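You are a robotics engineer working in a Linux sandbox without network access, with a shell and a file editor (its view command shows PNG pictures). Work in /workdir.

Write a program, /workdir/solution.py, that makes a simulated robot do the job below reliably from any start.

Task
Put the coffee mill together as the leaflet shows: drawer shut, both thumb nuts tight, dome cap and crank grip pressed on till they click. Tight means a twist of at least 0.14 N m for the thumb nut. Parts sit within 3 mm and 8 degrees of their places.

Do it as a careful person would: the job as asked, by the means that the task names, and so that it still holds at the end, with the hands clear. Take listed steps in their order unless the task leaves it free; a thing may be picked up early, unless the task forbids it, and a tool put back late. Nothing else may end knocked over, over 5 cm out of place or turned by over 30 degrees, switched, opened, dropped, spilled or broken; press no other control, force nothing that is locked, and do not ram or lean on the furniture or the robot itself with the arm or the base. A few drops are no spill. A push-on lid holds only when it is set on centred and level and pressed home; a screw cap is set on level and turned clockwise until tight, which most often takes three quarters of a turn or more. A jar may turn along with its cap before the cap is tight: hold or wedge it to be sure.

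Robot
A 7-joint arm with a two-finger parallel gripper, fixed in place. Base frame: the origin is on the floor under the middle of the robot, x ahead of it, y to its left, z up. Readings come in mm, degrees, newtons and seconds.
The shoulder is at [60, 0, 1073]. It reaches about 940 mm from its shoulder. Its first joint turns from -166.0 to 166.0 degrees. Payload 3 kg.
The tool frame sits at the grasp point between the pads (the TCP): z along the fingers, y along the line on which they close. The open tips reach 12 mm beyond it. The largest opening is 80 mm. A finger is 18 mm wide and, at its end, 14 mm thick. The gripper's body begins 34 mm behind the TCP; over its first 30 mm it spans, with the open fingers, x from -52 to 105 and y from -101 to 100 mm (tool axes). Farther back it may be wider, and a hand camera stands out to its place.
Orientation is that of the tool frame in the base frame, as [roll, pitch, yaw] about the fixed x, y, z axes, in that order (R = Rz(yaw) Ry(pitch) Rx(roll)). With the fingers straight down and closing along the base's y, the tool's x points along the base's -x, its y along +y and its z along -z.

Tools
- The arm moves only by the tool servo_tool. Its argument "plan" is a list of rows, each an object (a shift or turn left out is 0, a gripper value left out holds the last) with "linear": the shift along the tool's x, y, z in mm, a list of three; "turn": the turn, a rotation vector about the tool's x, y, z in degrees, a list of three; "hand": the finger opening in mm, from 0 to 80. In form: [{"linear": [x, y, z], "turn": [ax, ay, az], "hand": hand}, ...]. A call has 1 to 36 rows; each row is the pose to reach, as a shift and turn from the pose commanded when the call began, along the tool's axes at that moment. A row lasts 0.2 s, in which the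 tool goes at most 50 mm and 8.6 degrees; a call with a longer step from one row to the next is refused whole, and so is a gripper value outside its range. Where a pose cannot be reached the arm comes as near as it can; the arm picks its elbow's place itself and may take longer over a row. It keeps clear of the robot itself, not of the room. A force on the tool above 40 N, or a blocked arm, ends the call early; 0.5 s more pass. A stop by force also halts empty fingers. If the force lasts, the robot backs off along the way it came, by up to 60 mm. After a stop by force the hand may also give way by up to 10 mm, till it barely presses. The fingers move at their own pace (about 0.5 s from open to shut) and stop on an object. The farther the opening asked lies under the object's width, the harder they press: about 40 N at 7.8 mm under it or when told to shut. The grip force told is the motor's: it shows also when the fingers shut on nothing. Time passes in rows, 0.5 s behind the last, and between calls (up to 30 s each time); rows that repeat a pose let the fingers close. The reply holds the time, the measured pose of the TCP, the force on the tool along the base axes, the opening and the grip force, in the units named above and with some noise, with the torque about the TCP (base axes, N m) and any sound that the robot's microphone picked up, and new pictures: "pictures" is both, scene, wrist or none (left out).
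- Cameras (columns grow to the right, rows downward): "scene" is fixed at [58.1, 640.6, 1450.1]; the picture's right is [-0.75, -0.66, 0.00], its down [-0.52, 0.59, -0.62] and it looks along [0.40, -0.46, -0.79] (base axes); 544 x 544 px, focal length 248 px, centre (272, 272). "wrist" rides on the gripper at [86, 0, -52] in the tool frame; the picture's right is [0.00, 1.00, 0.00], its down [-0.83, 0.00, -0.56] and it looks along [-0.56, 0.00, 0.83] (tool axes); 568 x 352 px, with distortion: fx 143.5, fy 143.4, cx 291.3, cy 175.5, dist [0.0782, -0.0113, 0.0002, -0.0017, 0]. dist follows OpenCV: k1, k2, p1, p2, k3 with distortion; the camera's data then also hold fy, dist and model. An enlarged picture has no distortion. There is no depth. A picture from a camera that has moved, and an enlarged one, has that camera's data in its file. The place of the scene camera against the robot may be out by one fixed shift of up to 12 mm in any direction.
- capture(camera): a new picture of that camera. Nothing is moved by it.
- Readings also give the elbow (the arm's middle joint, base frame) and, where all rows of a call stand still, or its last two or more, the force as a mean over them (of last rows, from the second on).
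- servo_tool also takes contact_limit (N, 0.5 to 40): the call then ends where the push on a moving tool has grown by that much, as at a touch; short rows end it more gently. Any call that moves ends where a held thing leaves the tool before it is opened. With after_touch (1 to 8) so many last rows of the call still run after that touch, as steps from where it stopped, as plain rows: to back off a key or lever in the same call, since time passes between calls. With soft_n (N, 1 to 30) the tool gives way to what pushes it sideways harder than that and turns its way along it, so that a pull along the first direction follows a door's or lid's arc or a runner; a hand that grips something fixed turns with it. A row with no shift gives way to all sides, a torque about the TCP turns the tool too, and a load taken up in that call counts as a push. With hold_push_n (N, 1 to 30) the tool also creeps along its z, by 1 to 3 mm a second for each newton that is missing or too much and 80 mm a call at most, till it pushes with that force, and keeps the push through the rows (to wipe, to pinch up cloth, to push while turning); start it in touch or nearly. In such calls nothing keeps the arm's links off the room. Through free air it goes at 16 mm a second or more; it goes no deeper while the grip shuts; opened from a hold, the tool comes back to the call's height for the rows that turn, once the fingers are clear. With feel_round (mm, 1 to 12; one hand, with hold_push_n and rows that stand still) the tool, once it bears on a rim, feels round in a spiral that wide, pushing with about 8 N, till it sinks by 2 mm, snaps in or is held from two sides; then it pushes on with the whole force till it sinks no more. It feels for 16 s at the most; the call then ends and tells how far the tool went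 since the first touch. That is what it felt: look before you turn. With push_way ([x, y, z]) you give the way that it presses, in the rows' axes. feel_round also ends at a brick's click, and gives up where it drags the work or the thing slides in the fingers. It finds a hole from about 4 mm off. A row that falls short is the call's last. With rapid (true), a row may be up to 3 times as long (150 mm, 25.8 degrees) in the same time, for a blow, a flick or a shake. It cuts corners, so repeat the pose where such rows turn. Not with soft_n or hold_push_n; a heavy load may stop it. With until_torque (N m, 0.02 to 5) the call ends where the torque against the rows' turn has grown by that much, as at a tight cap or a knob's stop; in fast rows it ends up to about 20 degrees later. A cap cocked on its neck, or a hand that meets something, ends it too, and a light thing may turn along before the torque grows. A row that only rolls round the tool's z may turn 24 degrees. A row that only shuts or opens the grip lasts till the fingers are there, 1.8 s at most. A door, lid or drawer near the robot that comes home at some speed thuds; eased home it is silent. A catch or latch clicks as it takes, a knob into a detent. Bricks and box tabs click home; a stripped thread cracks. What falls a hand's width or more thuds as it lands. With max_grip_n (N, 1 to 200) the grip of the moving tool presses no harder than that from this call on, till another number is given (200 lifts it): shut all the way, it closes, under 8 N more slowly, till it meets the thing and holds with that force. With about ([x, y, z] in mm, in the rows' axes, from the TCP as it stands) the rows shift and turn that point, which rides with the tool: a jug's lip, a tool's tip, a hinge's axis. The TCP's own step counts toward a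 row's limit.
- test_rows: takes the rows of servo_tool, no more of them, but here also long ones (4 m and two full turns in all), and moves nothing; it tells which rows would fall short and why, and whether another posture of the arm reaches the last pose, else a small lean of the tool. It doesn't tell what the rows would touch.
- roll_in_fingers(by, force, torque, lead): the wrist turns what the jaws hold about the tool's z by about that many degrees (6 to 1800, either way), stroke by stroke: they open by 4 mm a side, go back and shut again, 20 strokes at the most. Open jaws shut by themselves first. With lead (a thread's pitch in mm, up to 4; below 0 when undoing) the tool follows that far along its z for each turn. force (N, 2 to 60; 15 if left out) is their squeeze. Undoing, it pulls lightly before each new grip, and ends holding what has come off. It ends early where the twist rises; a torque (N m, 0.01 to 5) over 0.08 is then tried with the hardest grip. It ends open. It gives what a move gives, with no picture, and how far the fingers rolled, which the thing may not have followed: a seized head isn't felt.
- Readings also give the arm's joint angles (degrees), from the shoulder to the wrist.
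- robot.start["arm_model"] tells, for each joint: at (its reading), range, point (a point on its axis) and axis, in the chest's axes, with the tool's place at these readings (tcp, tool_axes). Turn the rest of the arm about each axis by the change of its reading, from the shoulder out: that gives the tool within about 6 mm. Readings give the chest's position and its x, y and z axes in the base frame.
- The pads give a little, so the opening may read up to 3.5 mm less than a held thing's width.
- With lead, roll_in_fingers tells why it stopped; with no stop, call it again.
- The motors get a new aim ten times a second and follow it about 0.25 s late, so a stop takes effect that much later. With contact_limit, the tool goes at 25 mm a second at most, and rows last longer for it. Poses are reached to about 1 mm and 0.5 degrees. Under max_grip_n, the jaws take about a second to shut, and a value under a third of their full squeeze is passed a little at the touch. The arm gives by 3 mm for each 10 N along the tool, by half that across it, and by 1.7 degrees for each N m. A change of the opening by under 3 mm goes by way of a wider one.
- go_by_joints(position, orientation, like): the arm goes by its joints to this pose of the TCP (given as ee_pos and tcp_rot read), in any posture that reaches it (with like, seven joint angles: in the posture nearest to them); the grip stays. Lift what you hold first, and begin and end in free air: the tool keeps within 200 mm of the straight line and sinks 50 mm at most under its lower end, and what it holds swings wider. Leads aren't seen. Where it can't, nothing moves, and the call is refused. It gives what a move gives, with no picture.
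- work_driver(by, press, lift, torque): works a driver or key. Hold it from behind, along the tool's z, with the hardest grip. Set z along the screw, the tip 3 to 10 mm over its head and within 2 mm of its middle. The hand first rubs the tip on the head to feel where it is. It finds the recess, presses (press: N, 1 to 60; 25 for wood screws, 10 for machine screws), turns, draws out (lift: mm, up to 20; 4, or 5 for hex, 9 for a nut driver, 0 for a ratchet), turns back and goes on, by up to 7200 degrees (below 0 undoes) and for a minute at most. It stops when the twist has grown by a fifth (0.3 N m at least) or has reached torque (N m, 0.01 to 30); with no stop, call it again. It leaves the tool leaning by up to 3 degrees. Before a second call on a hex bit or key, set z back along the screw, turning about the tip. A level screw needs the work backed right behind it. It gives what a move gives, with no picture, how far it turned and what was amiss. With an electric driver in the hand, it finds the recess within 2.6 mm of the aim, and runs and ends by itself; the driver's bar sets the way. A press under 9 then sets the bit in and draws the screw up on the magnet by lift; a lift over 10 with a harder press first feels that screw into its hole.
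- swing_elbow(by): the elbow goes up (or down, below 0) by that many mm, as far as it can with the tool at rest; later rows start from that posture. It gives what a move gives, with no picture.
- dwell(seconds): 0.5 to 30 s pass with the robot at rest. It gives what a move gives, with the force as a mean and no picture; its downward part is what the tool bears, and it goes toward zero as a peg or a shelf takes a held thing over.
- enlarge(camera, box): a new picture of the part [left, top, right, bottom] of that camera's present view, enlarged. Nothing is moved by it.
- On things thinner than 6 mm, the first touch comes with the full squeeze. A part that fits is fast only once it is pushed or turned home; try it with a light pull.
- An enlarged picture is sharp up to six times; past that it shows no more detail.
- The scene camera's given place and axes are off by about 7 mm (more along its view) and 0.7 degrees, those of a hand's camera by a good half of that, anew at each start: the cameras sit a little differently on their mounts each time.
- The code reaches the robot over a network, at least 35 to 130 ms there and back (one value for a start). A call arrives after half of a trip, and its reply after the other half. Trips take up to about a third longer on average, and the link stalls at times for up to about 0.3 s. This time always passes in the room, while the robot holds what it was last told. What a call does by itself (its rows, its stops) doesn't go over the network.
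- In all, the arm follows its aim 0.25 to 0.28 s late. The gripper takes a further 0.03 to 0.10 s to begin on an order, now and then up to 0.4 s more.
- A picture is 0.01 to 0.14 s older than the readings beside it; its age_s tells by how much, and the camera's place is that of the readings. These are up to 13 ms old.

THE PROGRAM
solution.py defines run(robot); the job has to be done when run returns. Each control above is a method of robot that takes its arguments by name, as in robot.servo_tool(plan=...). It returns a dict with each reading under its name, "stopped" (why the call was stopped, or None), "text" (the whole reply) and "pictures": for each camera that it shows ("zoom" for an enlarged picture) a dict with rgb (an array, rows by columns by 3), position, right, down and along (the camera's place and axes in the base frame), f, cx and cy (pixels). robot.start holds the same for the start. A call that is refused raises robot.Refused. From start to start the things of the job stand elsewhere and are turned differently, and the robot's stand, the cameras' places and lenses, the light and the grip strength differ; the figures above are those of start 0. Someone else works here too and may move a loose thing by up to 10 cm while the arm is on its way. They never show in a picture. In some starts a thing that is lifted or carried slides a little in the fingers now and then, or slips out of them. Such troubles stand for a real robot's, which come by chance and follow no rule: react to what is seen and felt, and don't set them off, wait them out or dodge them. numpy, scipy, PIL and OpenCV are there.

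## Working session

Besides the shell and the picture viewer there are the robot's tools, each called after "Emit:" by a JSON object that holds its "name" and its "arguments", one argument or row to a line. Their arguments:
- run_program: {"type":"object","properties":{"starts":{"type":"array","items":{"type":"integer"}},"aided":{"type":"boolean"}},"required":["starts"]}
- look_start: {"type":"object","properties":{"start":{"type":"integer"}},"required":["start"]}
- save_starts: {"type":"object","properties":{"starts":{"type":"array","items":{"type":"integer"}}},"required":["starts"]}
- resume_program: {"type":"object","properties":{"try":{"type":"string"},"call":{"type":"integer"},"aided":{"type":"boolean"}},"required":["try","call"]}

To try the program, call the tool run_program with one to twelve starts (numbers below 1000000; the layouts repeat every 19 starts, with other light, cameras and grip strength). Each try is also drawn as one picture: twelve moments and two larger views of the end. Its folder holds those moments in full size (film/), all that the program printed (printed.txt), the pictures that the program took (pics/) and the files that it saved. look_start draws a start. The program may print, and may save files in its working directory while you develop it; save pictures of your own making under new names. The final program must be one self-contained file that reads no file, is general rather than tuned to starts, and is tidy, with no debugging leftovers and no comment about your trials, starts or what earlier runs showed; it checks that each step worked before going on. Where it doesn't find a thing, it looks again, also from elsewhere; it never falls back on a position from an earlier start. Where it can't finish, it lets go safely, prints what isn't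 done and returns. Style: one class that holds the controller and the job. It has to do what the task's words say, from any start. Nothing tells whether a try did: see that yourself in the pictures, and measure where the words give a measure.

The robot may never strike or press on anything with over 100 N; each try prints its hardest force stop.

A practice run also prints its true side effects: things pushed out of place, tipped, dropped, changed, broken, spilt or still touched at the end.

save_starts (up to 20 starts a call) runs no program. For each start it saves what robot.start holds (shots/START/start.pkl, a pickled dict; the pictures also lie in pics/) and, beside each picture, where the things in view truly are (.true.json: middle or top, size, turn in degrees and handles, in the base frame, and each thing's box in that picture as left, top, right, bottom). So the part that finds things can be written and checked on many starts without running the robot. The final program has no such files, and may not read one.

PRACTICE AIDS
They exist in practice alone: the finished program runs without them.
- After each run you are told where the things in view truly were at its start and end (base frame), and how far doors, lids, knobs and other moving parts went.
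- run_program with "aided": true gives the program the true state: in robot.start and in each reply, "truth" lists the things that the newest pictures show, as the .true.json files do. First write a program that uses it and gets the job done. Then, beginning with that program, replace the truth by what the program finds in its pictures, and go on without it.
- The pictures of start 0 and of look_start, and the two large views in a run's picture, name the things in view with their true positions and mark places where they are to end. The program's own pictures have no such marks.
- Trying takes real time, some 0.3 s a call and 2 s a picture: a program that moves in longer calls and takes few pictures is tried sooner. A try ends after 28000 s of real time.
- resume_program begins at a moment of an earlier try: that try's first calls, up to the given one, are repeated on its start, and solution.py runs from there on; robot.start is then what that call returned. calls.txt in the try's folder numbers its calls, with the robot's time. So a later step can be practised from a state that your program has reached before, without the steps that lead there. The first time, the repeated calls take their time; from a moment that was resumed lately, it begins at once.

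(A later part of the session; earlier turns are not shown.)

```bash
cd /workdir && ls src dev && wc -l src/*.py && cat src/0_head.py src/a_geometry.py src/b_shapes.py
```

```text
dev:
acc.py
base.py
build.py
cal.pkl
det.py
ed.py
exp1.py
h_a.py
h_b.py
h_log.py
h_survey.py
lay.py
lib.py
m1.py
m2.py
m3.py
maps.py
meas.py
mont.py
off.py
orth.py
pics.py
pl.py
rank.py
sh.sh
why.py
why2.py

src:
0_head.py
a_geometry.py
b_shapes.py
c_pictures.py
d_fitting.py
e_finding.py
g_hand.py
m1_motion.py
m2_seeing.py
m3_planning.py
m4_job.py
   14 src/0_head.py
  223 src/a_geometry.py
   77 src/b_shapes.py
   83 src/c_pictures.py
  136 src/d_fitting.py
  193 src/e_finding.py
   75 src/g_hand.py
  128 src/m1_motion.py
  186 src/m2_seeing.py
  199 src/m3_planning.py
  164 src/m4_job.py
 1478 total
"""Puts the coffee mill together. Lengths are in mm, angles in degrees, forces in newtons."""

from functools import cache
from itertools import product
from types import SimpleNamespace as Record

import cv2
import numpy as np
from numpy.linalg import norm
from scipy import ndimage
from scipy.spatial import KDTree
from scipy.spatial.transform import Rotation


# ---------------------------------------------------------------- rigid motions

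UP = np.array([0.0, 0.0, 1.0])


def pose(position=(0, 0, 0), turn=(0, 0, 0)):
    """4 x 4 pose from a position and a rotation vector in degrees."""
    result = np.eye(4)
    result[:3, :3] = Rotation.from_rotvec(np.array(turn, float), degrees=True).as_matrix()
    result[:3, 3] = position
    return result


def inverse(frame):
    return np.linalg.inv(frame)


def apply(frame, points):
    return np.asarray(points, float) @ frame[:3, :3].T + frame[:3, 3]


def moved(frame, shift=(0, 0, 0), turn=(0, 0, 0)):
    """The frame shifted, and turned about its own origin, both along its parent's axes."""
    result = pose(turn=turn) @ frame
    result[:3, 3] = frame[:3, 3] + shift
    return result


def turn_between(start, end):
    """Rotation vector in degrees, along the parent's axes, that takes one frame to the other."""
    return Rotation.from_matrix(end[:3, :3] @ start[:3, :3].T).as_rotvec(degrees=True)


def turn_onto(source, target):
    """Smallest rotation vector in degrees that takes one unit vector to the other."""
    axis = np.cross(source, target)
    return unit(axis) * np.degrees(np.arctan2(norm(axis), source @ target))


def unit(vectors):
    return vectors / np.maximum(norm(vectors, axis=-1, keepdims=True), 1e-9)


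def wrap(angle):
    return (angle + 180) % 360 - 180


def bearing(vector):
    return np.degrees(np.arctan2(vector[..., 1], vector[..., 0]))


def tilt(frame):
    return np.degrees(np.arccos(np.clip(frame[..., 2, 2], -1, 1)))


def lattice(*axes):
    return np.stack(np.meshgrid(*axes, indexing="ij"), -1).reshape(-1, len(axes)).astype(float)


def steps(low, high, step):
    """Middles of equal intervals, about a step long, between two values."""
    count = max(1, round(abs(high - low) / step))
    return low + (np.arange(count) + 0.5) * (high - low) / count


def thin(points, cell):
    """One of the points from each cell of a grid."""
    return points[np.unique(np.floor(points / cell), axis=0, return_index=True)[1]]


# ---------------------------------------------------------------- shapes

def lathe(profile, colour, at=(0, 0, 0), turn=(0, 0, 0), cut=False):
    """Solid of revolution; the (radius, height) corners run counter-clockwise round its section."""
    corners = np.array(profile, float)
    low = corners[:, 1].min() - 1
    section = np.zeros((int((np.ptp(corners[:, 1]) + 2) * 10), int(corners[:, 0].max() * 10) + 10), np.uint8)
    cv2.fillPoly(section, [np.rint((corners - [0, low]) * 10).astype(np.int32)], 1)
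    depth = (ndimage.distance_transform_edt(section) - ndimage.distance_transform_edt(1 - section)) / 10
    along = unit(np.roll(corners, -1, 0) - corners)
    return Record(corners=corners, normals=along[:, ::-1] * [1, -1], depth=depth, low=low,
                  frame=pose(at, turn), colour=colour, cut=cut, half=None)


def box(x, y, z, colour, cut=False):
    spans = np.array([x, y, z], float)
    return Record(half=np.ptp(spans, axis=1) / 2, frame=pose(spans.mean(1)), colour=colour, cut=cut)


def depth_in_solid(solid, points):
    local = (points - solid.frame[:3, 3]) @ solid.frame[:3, :3]
    if solid.half is not None:
        return (solid.half - np.abs(local)).min(-1)
    rows = np.clip((local[..., 2] - solid.low) * 10 + 0.5, 0, solid.depth.shape[0] - 1)
    columns = np.minimum(np.hypot(local[..., 0], local[..., 1]) * 10 + 0.5, solid.depth.shape[1] - 1)
    return solid.depth[rows.astype(int), columns.astype(int)]


def depth_in(solids, points):
    """How deep the points lie in the material; below zero outside it."""
    depth = np.max([depth_in_solid(solid, points) for solid in solids if not solid.cut], 0)
    for solid in solids:
        if solid.cut:
            depth = np.minimum(depth, -depth_in_solid(solid, points))
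    return depth


def revolve(radius, height, angles):
    radius, height, angles = np.broadcast_arrays(radius, height, angles)
    return np.stack([radius * np.cos(angles), radius * np.sin(angles), height], -1)


def solid_creases(solid, step):
    """Rows of point, tangent and both face normals along a solid's creases, in its own frame."""
    if solid.half is None:
        for index, (radius, height) in enumerate(solid.corners):
            if radius > 0:
                angles = steps(0, 2 * np.pi, min(step / radius, 0.5))
                yield (revolve(radius, height, angles), revolve(1.0, 0.0, angles + np.pi / 2),
                       revolve(*solid.normals[index - 1], angles), revolve(*solid.normals[index], angles))
        return
    for axis, first, second in product(range(3), (-1, 1), (-1, 1)):
        along, one, other = np.roll(np.eye(3), -axis, 0) * [[1], [first], [second]]
        run = steps(-solid.half[axis], solid.half[axis], step)[:, None]
        yield np.broadcast_arrays((one + other) * solid.half + run * along, along, one, other)


def solid_skin(solid, step):
    """Rows of point and normal on a solid's faces, in its own frame."""
    if solid.half is None:
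        for start, end, normal in zip(solid.corners, np.roll(solid.corners, -1, 0), solid.normals):
            for share in steps(0, 1, step / norm(end - start)):
                radius, height = start + share * (end - start)
                if radius > 0:
                    angles = steps(0, 2 * np.pi, min(step / radius, 1.0))
                    yield revolve(radius, height, angles), revolve(*normal, angles)
        return
    for axis, side in product(range(3), (-1, 1)):
        spans = [[side * half] if k == axis else steps(-half, half, step) for k, half in enumerate(solid.half)]
        yield np.broadcast_arrays(lattice(*spans), side * np.eye(3)[axis])


def solid_limbs(solid, eye, step):
    """Rows of point and tangent where a round solid's faces turn away from the eye."""
    eye = apply(inverse(solid.frame), eye)
    for start, end, normal in zip(solid.corners, np.roll(solid.corners, -1, 0), solid.normals):
        if normal[0] > 0.05:
            radius, height = (start + steps(0, 1, step / norm(end - start))[:, None] * (end - start)).T
            cosine = (radius - normal[1] / normal[0] * (eye[2] - height)) / max(np.hypot(*eye[:2]), 1e-6)
            real = np.abs(cosine) < 1
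            for side in (-1, 1):
                angles = np.arctan2(eye[1], eye[0]) + side * np.arccos(cosine[real])
                yield revolve(radius[real], height[real], angles), revolve(*unit(end - start), angles)


def gather(solid, pieces):
    """Joins rows of a point and its directions, and carries them into the part's frame."""
    rows = np.concatenate([np.stack(piece, 1) for piece in pieces]) @ solid.frame[:3, :3].T
    rows[:, 0] += solid.frame[:3, 3]
    return rows


def shape(step, *solids):
    """A part made of solids and cuts, with points every step along its creases and on its faces."""
    creases, skin, colours = [], [], []
    for solid in solids:
        rows = gather(solid, solid_creases(solid, step))
        corner = unit(rows[:, 2] + rows[:, 3])
        across = np.cross(rows[:, 1], corner)
        filled = sum(depth_in(solids, rows[:, 0] + 0.5 * way) > 0 for way in (corner, -corner, across, -across))
        smooth = (rows[:, 2] * rows[:, 3]).sum(1) > 0.8
        creases.append(rows[(filled % 2 == 1) | smooth])
        rows = gather(solid, solid_skin(solid, 2 * step)) * [[1], [-1 if solid.cut else 1]]
        rows = rows[(depth_in(solids, rows[:, 0] + 0.4 * rows[:, 1]) < 0)
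                    & (depth_in(solids, rows[:, 0] - 0.4 * rows[:, 1]) > 0)]
        skin.append(rows)
        colours += [solid.colour] * len(rows)
    creases, skin = np.concatenate(creases), np.concatenate(skin)
    low, high = skin[:, 0].min(0), skin[:, 0].max(0)
    middle = (low + high) / 2
    return Record(solids=solids, step=step, creases=creases, skin=skin, colours=np.array(colours),
                  low=low, high=high, middle=middle, radius=norm(skin[:, 0] - middle, axis=1).max(),
                  cloud=thin(np.r_[creases[:, 0], skin[:, 0]], 2.5 * step),
                  round=len(solids) == 1 and solids[0].half is None, outlines={})


def hidden(body, points, eye):
    """Which points the body hides from the eye; all are given in the body's frame."""
    rays = unit(eye - points)
    with np.errstate(divide="ignore", invalid="ignore"):
        bounds = np.stack([(body.low - points) / rays, (body.high - points) / rays])
    enter = np.maximum(np.nanmax(bounds.min(0), 1), 0.5)
    leave = np.minimum(np.nanmin(bounds.max(0), 1), norm(eye - points, axis=1))
    result = leave > enter
    if result.any():
        length = (leave - enter)[result, None]
        run = enter[result, None] + length * steps(0, 1, 1.5 / length.max())
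        samples = points[result, None] + run[..., None] * rays[result, None]
        result[result] = (depth_in(body.solids, samples) > 0.2).any(1)
    return result


def trace_outline(body, eye):
    rows = body.creases
    facing = np.einsum("nkj,nj->nk", rows[:, 2:], eye - rows[:, 0]) > 0
    sharp = (rows[:, 2] * rows[:, 3]).sum(1) <= 0.8
    found = [rows[sharp | (facing[:, 0] != facing[:, 1]), :2]]
    found += [gather(solid, solid_limbs(solid, eye, body.step))
              for solid in body.solids if solid.half is None and not solid.cut]
    rows = np.concatenate(found)
    return rows[~hidden(body, rows[:, 0], eye)]


def outline(body, eye):
    """Rows of point and tangent along the edges that the body shows to an eye in its frame."""
    spin = pose(turn=(0, 0, bearing(eye) if body.round else 0))[:3, :3]
    way = eye @ spin - body.middle
    key = (*np.rint(20 * unit(way)), round(6 * np.log(norm(way))))
    if key not in body.outlines:
        body.outlines[key] = trace_outline(body, eye @ spin)
    return body.outlines[key] @ spin.T


# ---------------------------------------------------------------- the kit

STUDS = [(46, 46, 80), (-46, -46, 80)]
CRANK_THROW = 75.5
DRAWER_LEFT_OUT = 22
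THREAD_PITCH = 1
NUT_TORQUE = 0.21

SHAPES = dict(
    case=shape(3, box((-68, 68), (-68, 68), (0, 16), "walnut"),
               box((-59.9, 59.9), (-59.9, 59.9), (16, 79.8), "walnut"),
               box((-29, 29), (-59.9, 30), (16, 50), "walnut", cut=True),
               box((-25, 25), (-60.3, -59.9), (52.4, 66), "brass"),
               lathe([(0, 58), (4.5, 58), (4.5, 68), (19.6, 68), (19.6, 80), (0, 80)], "any", cut=True),
               *[lathe([(0, 0), (3, 0), (3, 12.5), (2, 14), (0, 14)], "brass", at=stud) for stud in STUDS]),
    block=shape(4, box((-85, 85), (-60, 60), (0, 14), "beech")),
    hopper=shape(2, box((-58, 58), (-58, 58), (0.3, 3.7), "brass"),
                 lathe([(20, 3.7), (23.5, 3.7), (23.5, 12), (28.7, 25), (29.4, 51), (28.9, 52), (27, 52), (26.5, 26),
                        (20, 13)], "brass"),
                 lathe([(4.4, 42), (9.5, 42), (9.5, 58), (4.4, 58)], "brass"),
                 box((-28, -8), (-4, 4), (47.5, 50.8), "brass"), box((8, 28), (-4, 4), (47.5, 50.8), "brass"),
                 *[lathe([(0, 0), (radius, 0), (radius, 3.7), (0, 3.7)], "any", at=(x, y, 0), cut=True)
                   for x, y, radius in ((46, 46, 3.8), (-46, -46, 3.8), (0, 0, 20))]),
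    drawer=shape(2, box((-27.9, 27.9), (-32, 56), (0, 31.9), "beech"),
                 box((-28.3, 28.3), (-40, -32), (0, 35.4), "beech"),
                 box((-24.1, 24.1), (-32, 52), (4, 31.9), "beech", cut=True),
                 lathe([(0, 0), (2.3, 0), (2.3, 6), (8, 9.5), (8, 13.3), (5.2, 15.7), (0, 16)], "brass",
                       at=(0, -40, 18), turn=(90, 0, 0))),
    spindle=shape(1.5, lathe([(0, 0), (4, 0), (4, 9.3), (11.5, 9.3), (11.5, 14), (5.6, 30), (4, 30), (4, 122.8),
                              (2.8, 124), (0, 124)], "nickel")),
    crank=shape(1.5, box((8, 68), (-6, 6), (0, 5), "iron"),
                lathe([(4.3, 0), (9.9, 0), (9.9, 15.7), (5.2, 16), (4.3, 15)], "iron"),
                lathe([(0, 0), (9.5, 0), (9.5, 5.4), (0, 5.4)], "iron", at=(CRANK_THROW, 0, 0)),
                lathe([(0, 5.4), (3.8, 5.4), (3.8, 18.5), (3, 19.5), (0, 19.5)], "any", at=(CRANK_THROW, 0, 0))),
    grip=shape(1, lathe([(0, 0), (8.9, 0), (8.6, 14.3), (12.6, 21.5), (13.5, 31.3), (9.8, 37.3), (0, 39)], "beech")),
    nut=shape(1, lathe([(3.2, 1), (4.3, 0), (7, 0), (7, 6.5), (10.3, 6.5), (10.3, 17), (9.9, 18), (4.3, 18),
                        (3.2, 17)], "brass")),
    ring=shape(1.5, lathe([(13.1, 2), (15, 0), (18, 0), (19, 1), (19, 20), (18, 21), (15, 21), (13.1, 19)], "steel")),
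    wheel=shape(1.5, lathe([(4.3, 1), (5.3, 0), (16.4, 0), (16.8, 1), (16.8, 8), (16.4, 9), (5.3, 9), (4.3, 8)],
                           "steel")),
    sleeve=shape(1, lathe([(4.3, 1), (5.3, 0), (9, 0.5), (9, 11.5), (5.3, 12), (4.3, 11)], "nylon")),
    cap=shape(1, lathe([(0, 0), (9.4, 0), (9.4, 9.3), (8.3, 10.5), (7.3, 13.4), (4.5, 16.2), (0, 17)], "steel")),
    stud=shape(0.7, lathe([(0, 4), (3, 4), (3, 12.5), (2, 14), (0, 14)], "brass")),
    pads=shape(0.7, box((-8.7, 8.7), (-9.5, 9.5), (-6.3, 9.2), "iron")),
    finger=shape(6, box((-9.5, 9.5), (-0.5, 14), (-7.5, 10.5), "any"), box((-10, 10), (5, 20), (-14, -7.5), "any"),
                 box((-11, 11), (10, 27), (-37, -14), "any"), box((-21, 21), (-45, 100), (-60, -30), "any")),
)

KIT = ("case", "hopper", "block", "drawer", "crank", "spindle", "grip", "wheel", "ring", "nut", "nut", "sleeve", "cap")
NAMES = dict(block="parts block", ring="burr ring", nut="thumb nut", wheel="setting wheel", cap="dome cap",
             grip="crank grip")

# Width at which a part is gripped, and the heights on it under which the finger tips may not go.
HOLDS = dict(case=(40.4, [70.5]), drawer=(56.5, [22]), ring=(38, [13]), spindle=(7.8, [95, 45]), hopper=(58.5, [33]),
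             nut=(20.6, [7.5]), sleeve=(18, [2]), wheel=(33.6, [1]), crank=(19.8, [1.5]), cap=(18.8, [1]),
             grip=(26.5, [17]))


def leaflet_step(kind, seat, entry, host, proud=0):
    return Record(kind=kind, seat=pose(seat), entry=np.array(entry, float), host=host, proud=proud)


# In the case's frame: where a part sits, how far from there it first meets the mill, and what it goes onto.
LEAFLET = [
    leaflet_step("drawer", (0, -28, 16), (0, -88, 0), "case"),
    leaflet_step("ring", (0, 0, 68), (0, 0, 12), "case"),
    leaflet_step("spindle", (0, 0, 59), (0, 0, 30), "case"),
    leaflet_step("hopper", (0, 0, 80), (0, 0, 103), "spindle"),
    *[leaflet_step("nut", (x, y, 84), (0, 0, 10), "stud", 6) for x, y, _ in STUDS],
    leaflet_step("sleeve", (0, 0, 138), (0, 0, 45), "spindle"),
    leaflet_step("wheel", (0, 0, 150), (0, 0, 33), "spindle"),
    leaflet_step("crank", (0, 0, 159), (0, 0, 24), "spindle"),
    leaflet_step("cap", (0, 0, 175), (0, 0, 8), "spindle", 6),
    leaflet_step("grip", (CRANK_THROW, 0, 164.4), (0, 0, 14), "crank", 12),
]
```

```bash
cd /workdir && cat src/c_pictures.py src/d_fitting.py src/e_finding.py
```

```text
# ---------------------------------------------------------------- pictures

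def camera_frame(picture):
    axes = np.array([picture["right"], picture["down"], picture["along"]]).T
    return pose(picture["position"], Rotation.from_matrix(axes).as_rotvec(degrees=True))


def make_view(picture):
    """A picture with its camera, and with the warmth, greenness and brightness of its pixels."""
    rgb = np.ascontiguousarray(picture["rgb"], np.uint8)
    logs = np.log(cv2.GaussianBlur(rgb.astype(np.float32), (0, 0), 1.2) + 6)
    tones = logs @ np.float32([[1, -0.5, 1 / 3], [0, 1, 1 / 3], [-1, -0.5, 1 / 3]])
    return Record(rgb=rgb, tones=tones, told=camera_frame(picture), frame=camera_frame(picture),
                  focal=picture["f"], centre=np.array([picture["cx"], picture["cy"]]) - 0.5,
                  bend=picture.get("dist", (0, 0))[:2], size=np.array(rgb.shape[1::-1]), cover=[])


def project(view, points):
    local = (points - view.frame[:3, 3]) @ view.frame[:3, :3]
    flat = local[..., :2] / np.maximum(local[..., 2:], 1e-3)
    if any(view.bend):
        square = (flat ** 2).sum(-1, keepdims=True).clip(max=5)
        flat = flat * (1 + view.bend[0] * square + view.bend[1] * square ** 2)
    return flat * view.focal + view.centre


def in_picture(view, pixels, margin=2):
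    return ((pixels >= margin) & (pixels < view.size - 1 - margin)).all(-1)


def look_up(image, pixels):
    columns = np.clip(pixels[..., 0] + 0.5, 0, image.shape[1] - 1).astype(int)
    rows = np.clip(pixels[..., 1] + 0.5, 0, image.shape[0] - 1).astype(int)
    return image[rows, columns]


def table_tone(views):
    """The tone of the table top, which is the greenest large thing in view."""
    tones = np.concatenate([view.tones[::4, ::4].reshape(-1, 3) for view in views])
    green = tones[:, 1] - 0.35 * np.abs(tones[:, 0])
    tone = np.median(tones[green > np.quantile(green, 0.96)], 0)
    for _ in range(5):
        tone = np.median(tones[is_table(tones - tone)], 0)
    return tone


def is_table(tones):
    """Which tones, taken against the table's, are those of the table in light or shade."""
    return (np.abs(tones[..., 0]) < 0.14) & (tones[..., 1] > -0.045) & (tones[..., 1] < 0.08)


def bare(views, tone, points):
    """In how many views the table shows through each point, and how many hold that point at all."""
    green, seen = np.zeros((2,) + points.shape[:-1], int)
    for view in views:
        pixels = project(view, points)
        inside = in_picture(view, pixels)
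        green[inside] += is_table(look_up(view.tones, pixels[inside]) - tone)
        seen += inside
    return green, seen


def largest_patch(mask):
    labels, _ = ndimage.label(mask)
    return mask & (labels == 1 + np.bincount(labels.ravel(), minlength=2)[1:].argmax())


def find_table(views, tone, height):
    """The table's frame (y points at the wall behind it) and its extent in that frame, or None."""
    span = np.arange(-1200, 1200, 6)
    points = lattice(span, span, [height])
    green = (bare(views, tone, points)[0] > 0) & (norm(points[:, :2], axis=1) < 1200)
    green = ndimage.binary_opening(green.reshape(len(span), -1), iterations=2)
    points = points[(green & largest_patch(ndimage.binary_dilation(green, iterations=4))).ravel()]
    if len(points) < 2000:
        return None
    ways = revolve(1.0, 0.0, np.radians(np.arange(0, 180, 0.25)))
    way = ways[np.argmin([np.ptp(np.quantile(points @ way, (0.003, 0.997))) for way in ways])]
    frame = pose((0, 0, height), (0, 0, bearing(way * np.mean(points @ way)) - 90))
    low, high = np.quantile(apply(inverse(frame), points)[:, :2], (0.001, 0.999), axis=0)
    return Record(frame=frame, low=np.maximum(low, -600), high=np.minimum(high, (750, 1200)))


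# ---------------------------------------------------------------- fitting shapes to edges

FREE = (3, 3, 3, 6, 6, 6)
STANDING = (5, 5, 0.2, 0.02, 0.02, 6)
FIXED = (1e-4,) * 6


def make_part(kind, frame, slack=STANDING):
    """A shape at a pose; the slack tells how far each shift and turn of that pose may be out."""
    return Record(kind=kind, body=SHAPES[kind], frame=frame, slack=slack, score=0.0, step=None, turned=0)


def middle_of(part):
    return apply(part.frame, part.body.middle)


def cloud_of(parts):
    return np.concatenate([np.zeros((0, 3))] + [apply(part.frame, part.body.cloud) for part in parts])


def shows(view, point, radius):
    ahead = (point - view.frame[:3, 3]) @ view.frame[:3, 2]
    if ahead < radius + 20:
        return norm(point - view.frame[:3, 3]) < radius + 100
    return in_picture(view, project(view, point), -radius * view.focal / ahead)


def in_sight(view, points, others):
    """Which points lie in the picture and behind neither the fingers nor other parts."""
    seen = in_picture(view, project(view, points), 4)
    for other in [*others, *view.cover]:
        if seen.any():
            back = inverse(other.frame)
            seen[seen] = ~hidden(other.body, apply(back, points[seen]), apply(back, view.frame[:3, 3]))
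    return seen


def edges_in_sight(view, part, others):
    """Points on the part's visible edges, and the way that each edge runs in the picture."""
    rows = outline(part.body, apply(inverse(part.frame), view.frame[:3, 3])) @ part.frame[:3, :3].T
    points = rows[:, 0] + part.frame[:3, 3]
    seen = in_sight(view, points, [other for other in others if other is not part])
    return points[seen], unit(project(view, points[seen] + 0.1 * rows[seen, 1]) - project(view, points[seen]))


def match_edges(view, part, others, reach):
    """Picture edges across each of the part's edge points, and how part and camera move these."""
    points, along = edges_in_sight(view, part, others)
    if len(points) < 6:
        return None
    across = along[:, ::-1] * [1, -1]
    local = apply(inverse(view.frame), points)
    scale = view.focal / np.median(local[:, 2])
    run = np.arange(-int(reach * scale) - 4, int(reach * scale) + 5)
    pixels = project(view, points)[:, None] + run[:, None] * across[:, None]
    lanes = np.float32([cv2.remap(view.rgb, np.float32(pixels + lane * along[:, None]), None, cv2.INTER_LINEAR,
                                  borderMode=cv2.BORDER_REPLICATE) for lane in range(-2, 3)])
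    slope = norm(ndimage.gaussian_filter1d(lanes.mean(0), 0.9, axis=1, order=1), axis=-1)
    skew = norm(ndimage.gaussian_filter1d(lanes[3:].mean(0) - lanes[:2].mean(0), 0.9, axis=1), axis=-1) / 3
    before, at, after = slope[:, :-2], slope[:, 1:-1], slope[:, 2:]
    peak = (at > before) & (at >= after) & (at > 2 * skew[:, 1:-1]) & (at > 1.5)
    fraction = (before - after) / np.minimum(2 * (before - 2 * at + after), -1e-6)
    pull = np.c_[across, -(across * local[:, :2]).sum(1) / local[:, 2]] * view.focal / local[:, 2:]
    pull_outside = pull @ view.frame[:3, :3].T
    return Record(offsets=run[1:-1] + np.where(peak, fraction, 0), weights=peak * at ** 2 / (at ** 2 + 36), scale=scale,
                  by_part=np.c_[pull_outside, np.radians(np.cross(points - middle_of(part), pull_outside))],
                  by_camera=-np.c_[pull, np.radians(np.cross(local, pull))])


def best_matches(match, shifts, blur):
    """For each edge point, once shifted: the offset and weight of the likeliest edge, and their spread."""
    spread = max(blur * match.scale, 0.7)
    weights = match.weights * np.exp(-0.5 * ((match.offsets - shifts[:, None]) / spread) ** 2)
    best = np.arange(len(weights)), weights.argmax(1)
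    return match.offsets[best], weights[best], spread


def nudge(part, change):
    """Shifts a part and turns it about its middle."""
    middle = pose(part.body.middle)
    part.frame = moved(part.frame @ middle, change[:3], change[3:]) @ inverse(middle)


def fit(sightings, blurs, others=(), camera_slack=FIXED):
    """Moves parts, and the camera on its mount, till the outlines lie on edges in the parts' views.

    Each sighting is a part and its views. The blurs, in mm, tell how far off an edge may be in each round."""
    stiffness = 1 / np.concatenate([part.slack for part, _ in sightings] + [camera_slack]) ** 2
    gone = np.zeros(len(stiffness))
    for blur in blurs:
        matches = [(np.r_[6 * index:6 * index + 6, -6:0], match_edges(view, part, others, 2.5 * blur))
                   for index, (part, views) in enumerate(sightings)
                   for view in views if shows(view, middle_of(part), part.body.radius)]
        change = np.zeros(len(gone))
        for _ in range(5):
            matrix, vector = np.diag(stiffness), -stiffness * gone
            for columns, match in matches:
                if match:
                    slopes = np.c_[match.by_part, match.by_camera]
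                    offsets, weights, spread = best_matches(match, slopes @ change[columns], blur)
                    weighted = slopes.T * weights / (3 * spread) ** 2
                    matrix[np.ix_(columns, columns)] += weighted @ slopes
                    vector[columns] += weighted @ offsets
            change = np.linalg.solve(matrix, vector)
        gone += change
        for (part, _), share in zip(sightings, change.reshape(-1, 6)):
            nudge(part, share)
        for view in {id(view): view for _, views in sightings for view in views}.values():
            view.frame = view.frame @ pose(change[-6:-3], change[-3:])


def edge_score(part, views, others):
    """The share of the part's visible outline that lies on edges in the views."""
    matches = [match_edges(view, part, others, 1) for view in views if shows(view, middle_of(part), part.body.radius)]
    weights = [best_matches(match, np.zeros(1), 0.35)[1] for match in matches if match]
    return sum(map(np.sum, weights)) / (sum(map(len, weights)) + 10)


def slide(part, views, others, changes):
    """Gives the part the best of many small changes of pose; tells how well its outline then fits."""
    changes = np.pad(changes, ((0, 0), (0, 6 - changes.shape[1])))
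    reach = norm(changes[:, :3], axis=1).max() + np.radians(np.abs(changes[:, 3:]).max()) * part.body.radius
    totals, count = np.zeros(len(changes)), 10
    for view in views:
        match = shows(view, middle_of(part), part.body.radius) and match_edges(view, part, others, reach)
        if match:
            near = ndimage.maximum_filter1d(match.weights, 2 * int(0.6 * match.scale) + 1)
            near = ndimage.maximum_filter1d(ndimage.gaussian_filter1d(near, 0.4 * match.scale), 3)
            near -= near.mean(1, keepdims=True)
            columns = np.clip(changes @ match.by_part.T + near.shape[1] / 2, 0, near.shape[1] - 1).astype(int)
            totals += near[np.arange(len(near)), columns].sum(1)
            count += len(near)
    nudge(part, changes[(totals - 1e-3 * norm(changes, axis=1)).argmax()])
    return totals.max() / count


# ---------------------------------------------------------------- finding parts

# Ranges of warmth, greenness and brightness, taken against the table top in the same light.
COLOURS = dict(
    walnut=((0.40, -0.18, -1.9), (0.90, -0.07, -0.25)),
    brass=((0.45, -0.018, -1.7), (1.90, 0.30, 0.80)),
    beech=((0.33, -0.085, -1.5), (0.85, -0.015, 0.50)),
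    iron=((-0.10, -0.16, -3.0), (0.15, -0.04, -0.10)),
    steel=((-0.08, -0.15, -0.7), (0.35, -0.04, 0.90)),
    nylon=((0.00, -0.12, -0.8), (0.32, -0.035, 0.90)),
    nickel=((0.08, -0.12, -0.9), (0.45, -0.035, 0.20)),
)
CELL = 5
LIKELY, SURE = 0.26, 0.36


def has_colour(tones, colour):
    low, high = COLOURS[colour]
    return ((tones > low) & (tones < high)).all(-1)


def colour_votes(part, views, others, tone, only=None):
    """For each sighting of a point on the part's faces, whether it has the part's colour."""
    body, votes = part.body, [np.zeros(0, bool)]
    mirrors_table = (body.colours == "steel") & (body.skin[:, 1] @ part.frame[2, :3] < 0.5)
    chosen = np.flatnonzero(body.colours == only if only else (body.colours != "any") & ~mirrors_table)
    chosen = chosen[::1 + len(chosen) // 500]
    for view in views:
        if shows(view, middle_of(part), body.radius):
            rays = unit(apply(inverse(part.frame), view.frame[:3, 3]) - body.skin[chosen, 0])
            facing = chosen[(rays * body.skin[chosen, 1]).sum(1) > 0.25]
            points = apply(part.frame, body.skin[facing, 0])
            seen = in_sight(view, points, [part, *others])
            tones, colours = look_up(view.tones, project(view, points[seen])) - tone, body.colours[facing[seen]]
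            votes += [has_colour(tones[colours == colour], colour) for colour in set(colours)]
    return np.concatenate(votes)


def rate(part, views, others, tone):
    """How well the views bear the part out, by its edges and its colour."""
    votes = colour_votes(part, views, others, tone)
    part.edge, part.colour = edge_score(part, views, others), votes.sum() / (len(votes) + 3)
    part.score = part.edge * min(1, part.colour / 0.6)
    return part.score


def colour_space(views, tone, frame, low, high):
    """For each colour and each cell of a block of space, the share of the views that show it there."""
    axes = [np.arange(start, end, CELL) for start, end in zip(low, high)]
    points = apply(frame, lattice(*axes))
    counts = np.zeros((len(points), 8), np.uint8)
    for view in views:
        flags = [has_colour(view.tones[::2, ::2] - tone, colour) for colour in COLOURS]
        pixels = project(view, points)
        inside = in_picture(view, pixels)
        counts[inside] += look_up(np.dstack(flags + [np.ones_like(flags[0])]), pixels[inside] / 2)
    shares = (counts[:, :-1] / (counts[:, -1:] + np.float32(2))).T.reshape(-1, *map(len, axes))
    return Record(shares=dict(zip(COLOURS, shares)), frame=frame @ pose(low))


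def colour_guesses(kind, space, tips, levels):
    """Poses at which the part would cover cells of its colour, the likeliest first.

    The part is tipped in each given way, turned all round and set on each level."""
    body, guesses = SHAPES[kind], []
    shares = space.shares[body.solids[0].colour]
    too_wide = int(min((body.high - body.low)[:2]) / CELL) + 3
    too_long = int(2 * body.radius / CELL) + 6
    filled = ndimage.grey_closing(shares, (3, 3, 1))
    shares = shares - 0.9 * np.max([ndimage.grey_opening(filled, size)
                                    for size in ((too_wide, too_wide, 1), (too_long, 1, 1), (1, too_long, 1))], 0)
    shares -= 0.6 * ndimage.uniform_filter(shares, (int(3 * body.radius / CELL),) * 2 + (1,))
    rim = int(body.radius / CELL) + 1
    padded = np.pad(shares, ((rim, rim), (rim, rim), (0, 0))).transpose(2, 0, 1).copy()
    for tip, level in product(tips, levels):
        skin = body.skin[body.colours == body.solids[0].colour]
        skin = apply(tip, skin[skin[:, 1] @ tip[2, :3] > -0.3, 0] - body.middle)
        skin = skin[np.linspace(0, len(skin) - 1, 97).astype(int)]
        height = level - apply(tip, body.skin[:, 0] - body.middle)[:, 2].min()
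        even = body.round and abs(tip[2, 2]) > 0.99
        turns = [pose(turn=(0, 0, yaw)) for yaw in steps(0, 360, 360 if even else np.degrees(CELL / body.radius))]
        scores = np.zeros((len(turns),) + shares.shape[:2], np.float32)
        for score, turn in zip(scores, turns):
            for x, y, z in np.rint((apply(turn, skin) + height * UP) / CELL + (rim, rim, 0)).astype(int):
                score += padded[min(z, len(padded) - 1), x:x + score.shape[0], y:y + score.shape[1]] / len(skin)
        peaks = (scores == ndimage.maximum_filter(scores, 3, mode="wrap")) & (scores > 0.02)
        for turn, x, y in np.argwhere(peaks)[np.argsort(-scores[peaks])[:100]]:
            frame = space.frame @ pose((x * CELL, y * CELL, height)) @ turns[turn] @ tip @ pose(-body.middle)
            guesses.append((scores[turn, x, y], frame))
    return [frame for _, frame in sorted(guesses, key=lambda guess: -guess[0])]


def overlaps(part, others):
    """Whether a good share of the part would lie inside one of the others."""
    points = apply(part.frame, part.body.skin[::3, 0] - 1.5 * part.body.skin[::3, 1])
    return any((depth_in(other.body.solids, apply(inverse(other.frame), points)) > 0).mean() > 0.25 for other in others
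               if norm(middle_of(other) - middle_of(part)) < other.body.radius + part.body.radius)


def borne(kind, guesses, floor, others):
    """Those of the guessed poses at which the part is on the table or over another part."""
    for frame in guesses:
        part = make_part(kind, frame)
        if cloud_of([part])[:, 2].min() < floor + 2 or any(
                (np.abs(apply(inverse(other.frame), middle_of(part)) - other.body.middle)
                 < other.body.high - other.body.middle)[:2].all() for other in others):
            yield frame


def best_fits(kind, guesses, tries, slack, views, others, tone):
    """Tries guessed poses against the edges in the views; gives the fitted parts, the best first."""
    parts = []
    for part in (make_part(kind, frame, slack) for frame in guesses):
        alike = sum(norm(middle_of(part) - middle_of(other)) < 0.6 * part.body.radius for other in parts)
        if alike < max(4, tries // 8) and not overlaps(part, others):
            parts.append(part)
        if len(parts) == tries:
            break
    span = np.arange(-6, 6.1, 1.2)
    changes = lattice(span, span, (0,) if slack == STANDING else (-3, -1.5, 0, 1.5, 3), [0], [0],
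                      (0,) if SHAPES[kind].round else (-3, -1.5, 0, 1.5, 3))
    parts = sorted(parts, key=lambda part: -slide(part, views, others, changes))[:6]
    for part in parts:
        fit([(part, views)], (1.5, 1, 0.6, 0.4), others)
        rate(part, views, others, tone)
    return sorted((part for part in parts if not overlaps(part, others)), key=lambda part: -part.score)


def best_turned(part, views, others, tone):
    """Tells apart the quarter turns of a part that cover nearly the same space."""
    twins = [make_part(part.kind, part.frame, part.slack) for _ in range(4 if part.kind in ("case", "hopper") else 2)]
    for index, twin in enumerate(twins):
        nudge(twin, np.r_[0, 0, 0, part.frame[:3, 2] * index * 360 / len(twins)])
        fit([(twin, views)], (2, 1, 0.6, 0.4), others)
        rate(twin, views, others, tone)
    if part.kind == "case":
        return max(twins, key=lambda twin: (colour_votes(twin, views, others, tone, "brass") - 0.25).sum())
    return max(twins, key=lambda twin: twin.score)


def resting_tips(kind):
    """The ways other than upright in which a part can lie on a flat top or lean on an edge."""
    body = SHAPES[kind]
    ways = unit(lattice(*[np.arange(-12, 13)] * 3))
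    ways = thin(ways[norm(ways, axis=1) > 0], 0.06)
    if body.round:
        ways = revolve(1.0, 0.0, np.radians(np.arange(-90, 91, 2)))[:, [0, 2, 1]]
    heights = ((body.skin[:, 0].mean(0) - body.cloud) @ ways.T).max(0)
    stable = [way for way, height in zip(ways, heights) if way[2] < 0.9 and height <= heights[ways @ way > 0.99].min()]
    tips = [pose(turn=turn_onto(way, UP) if way[2] > -0.999 else (0, 180, 0)) for way in stable]
    return tips + [pose(turn=(0, lean, 0)) for lean in (15, 27, 38) if body.round]


def search(kind, space, views, others, tone):
    """The best fit of a kind of part: upright if that is borne out well, else in any resting pose."""
    tops, floor = dict(block=14, hopper=4, drawer=4, case=80), space.frame[2, 3]
    levels = {0} | {round(other.frame[2, 3] - floor + tops[other.kind]) for other in others if other.kind in tops}
    small = SHAPES[kind].round
    guesses = colour_guesses(kind, space, [np.eye(4)], [5] if kind == "spindle" else levels if small else [0])
    fits = best_fits(kind, borne(kind, guesses, floor, others), 50 if small else 16, STANDING, views, others, tone)
    if fits and not small:
        fits = [best_turned(fits[0], views, others, tone)]
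    if not (fits and fits[0].score > SURE) and kind not in ("case", "block"):
        guesses = colour_guesses(kind, space, [np.eye(4)] + resting_tips(kind), levels)
        fits += best_fits(kind, borne(kind, guesses, floor, others), 120 if small else 60, FREE, views, others, tone)
    return max(fits, key=lambda part: part.score, default=None)


def track(part, views, others, reach=6):
    """Refits a part near its last pose; if the views do not bear that out, it keeps that pose."""
    before, span = part.frame, np.linspace(-reach, reach, 13)
    slide(part, views, others, lattice(span, span))
    fit([(part, views)], (1.2, 0.7, 0.4, 0.25), others)
    part.score = edge_score(part, views, others)
    if part.score < LIKELY:
        part.frame = before
    return part.score >= LIKELY


def clutter_heights(views, tone, table, parts):
    """Cells of the table top, and how high whatever else stands there may be; leaflets lean on the wall."""
    axes = [np.arange(low, high, CELL) for low, high in zip(table.low, table.high)]
    cells = apply(table.frame, lattice(*axes, [0])).reshape(*map(len, axes), 3)
    taken = ndimage.median_filter(bare(views, tone, cells)[0] == 0, 5)
    if parts:
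        taken &= KDTree(cloud_of(parts)[:, :2]).query(cells[..., :2])[0] > 12
    taken = ndimage.binary_dilation(ndimage.binary_opening(taken, np.ones((4, 4))))
    by_wall = axes[1] > table.high[1] - 140
    heights = 150.0 * taken
    heights[:, by_wall] = np.minimum(2.8 * CELL * np.cumsum(taken[:, by_wall], 1), 305)
    return cells, heights
```

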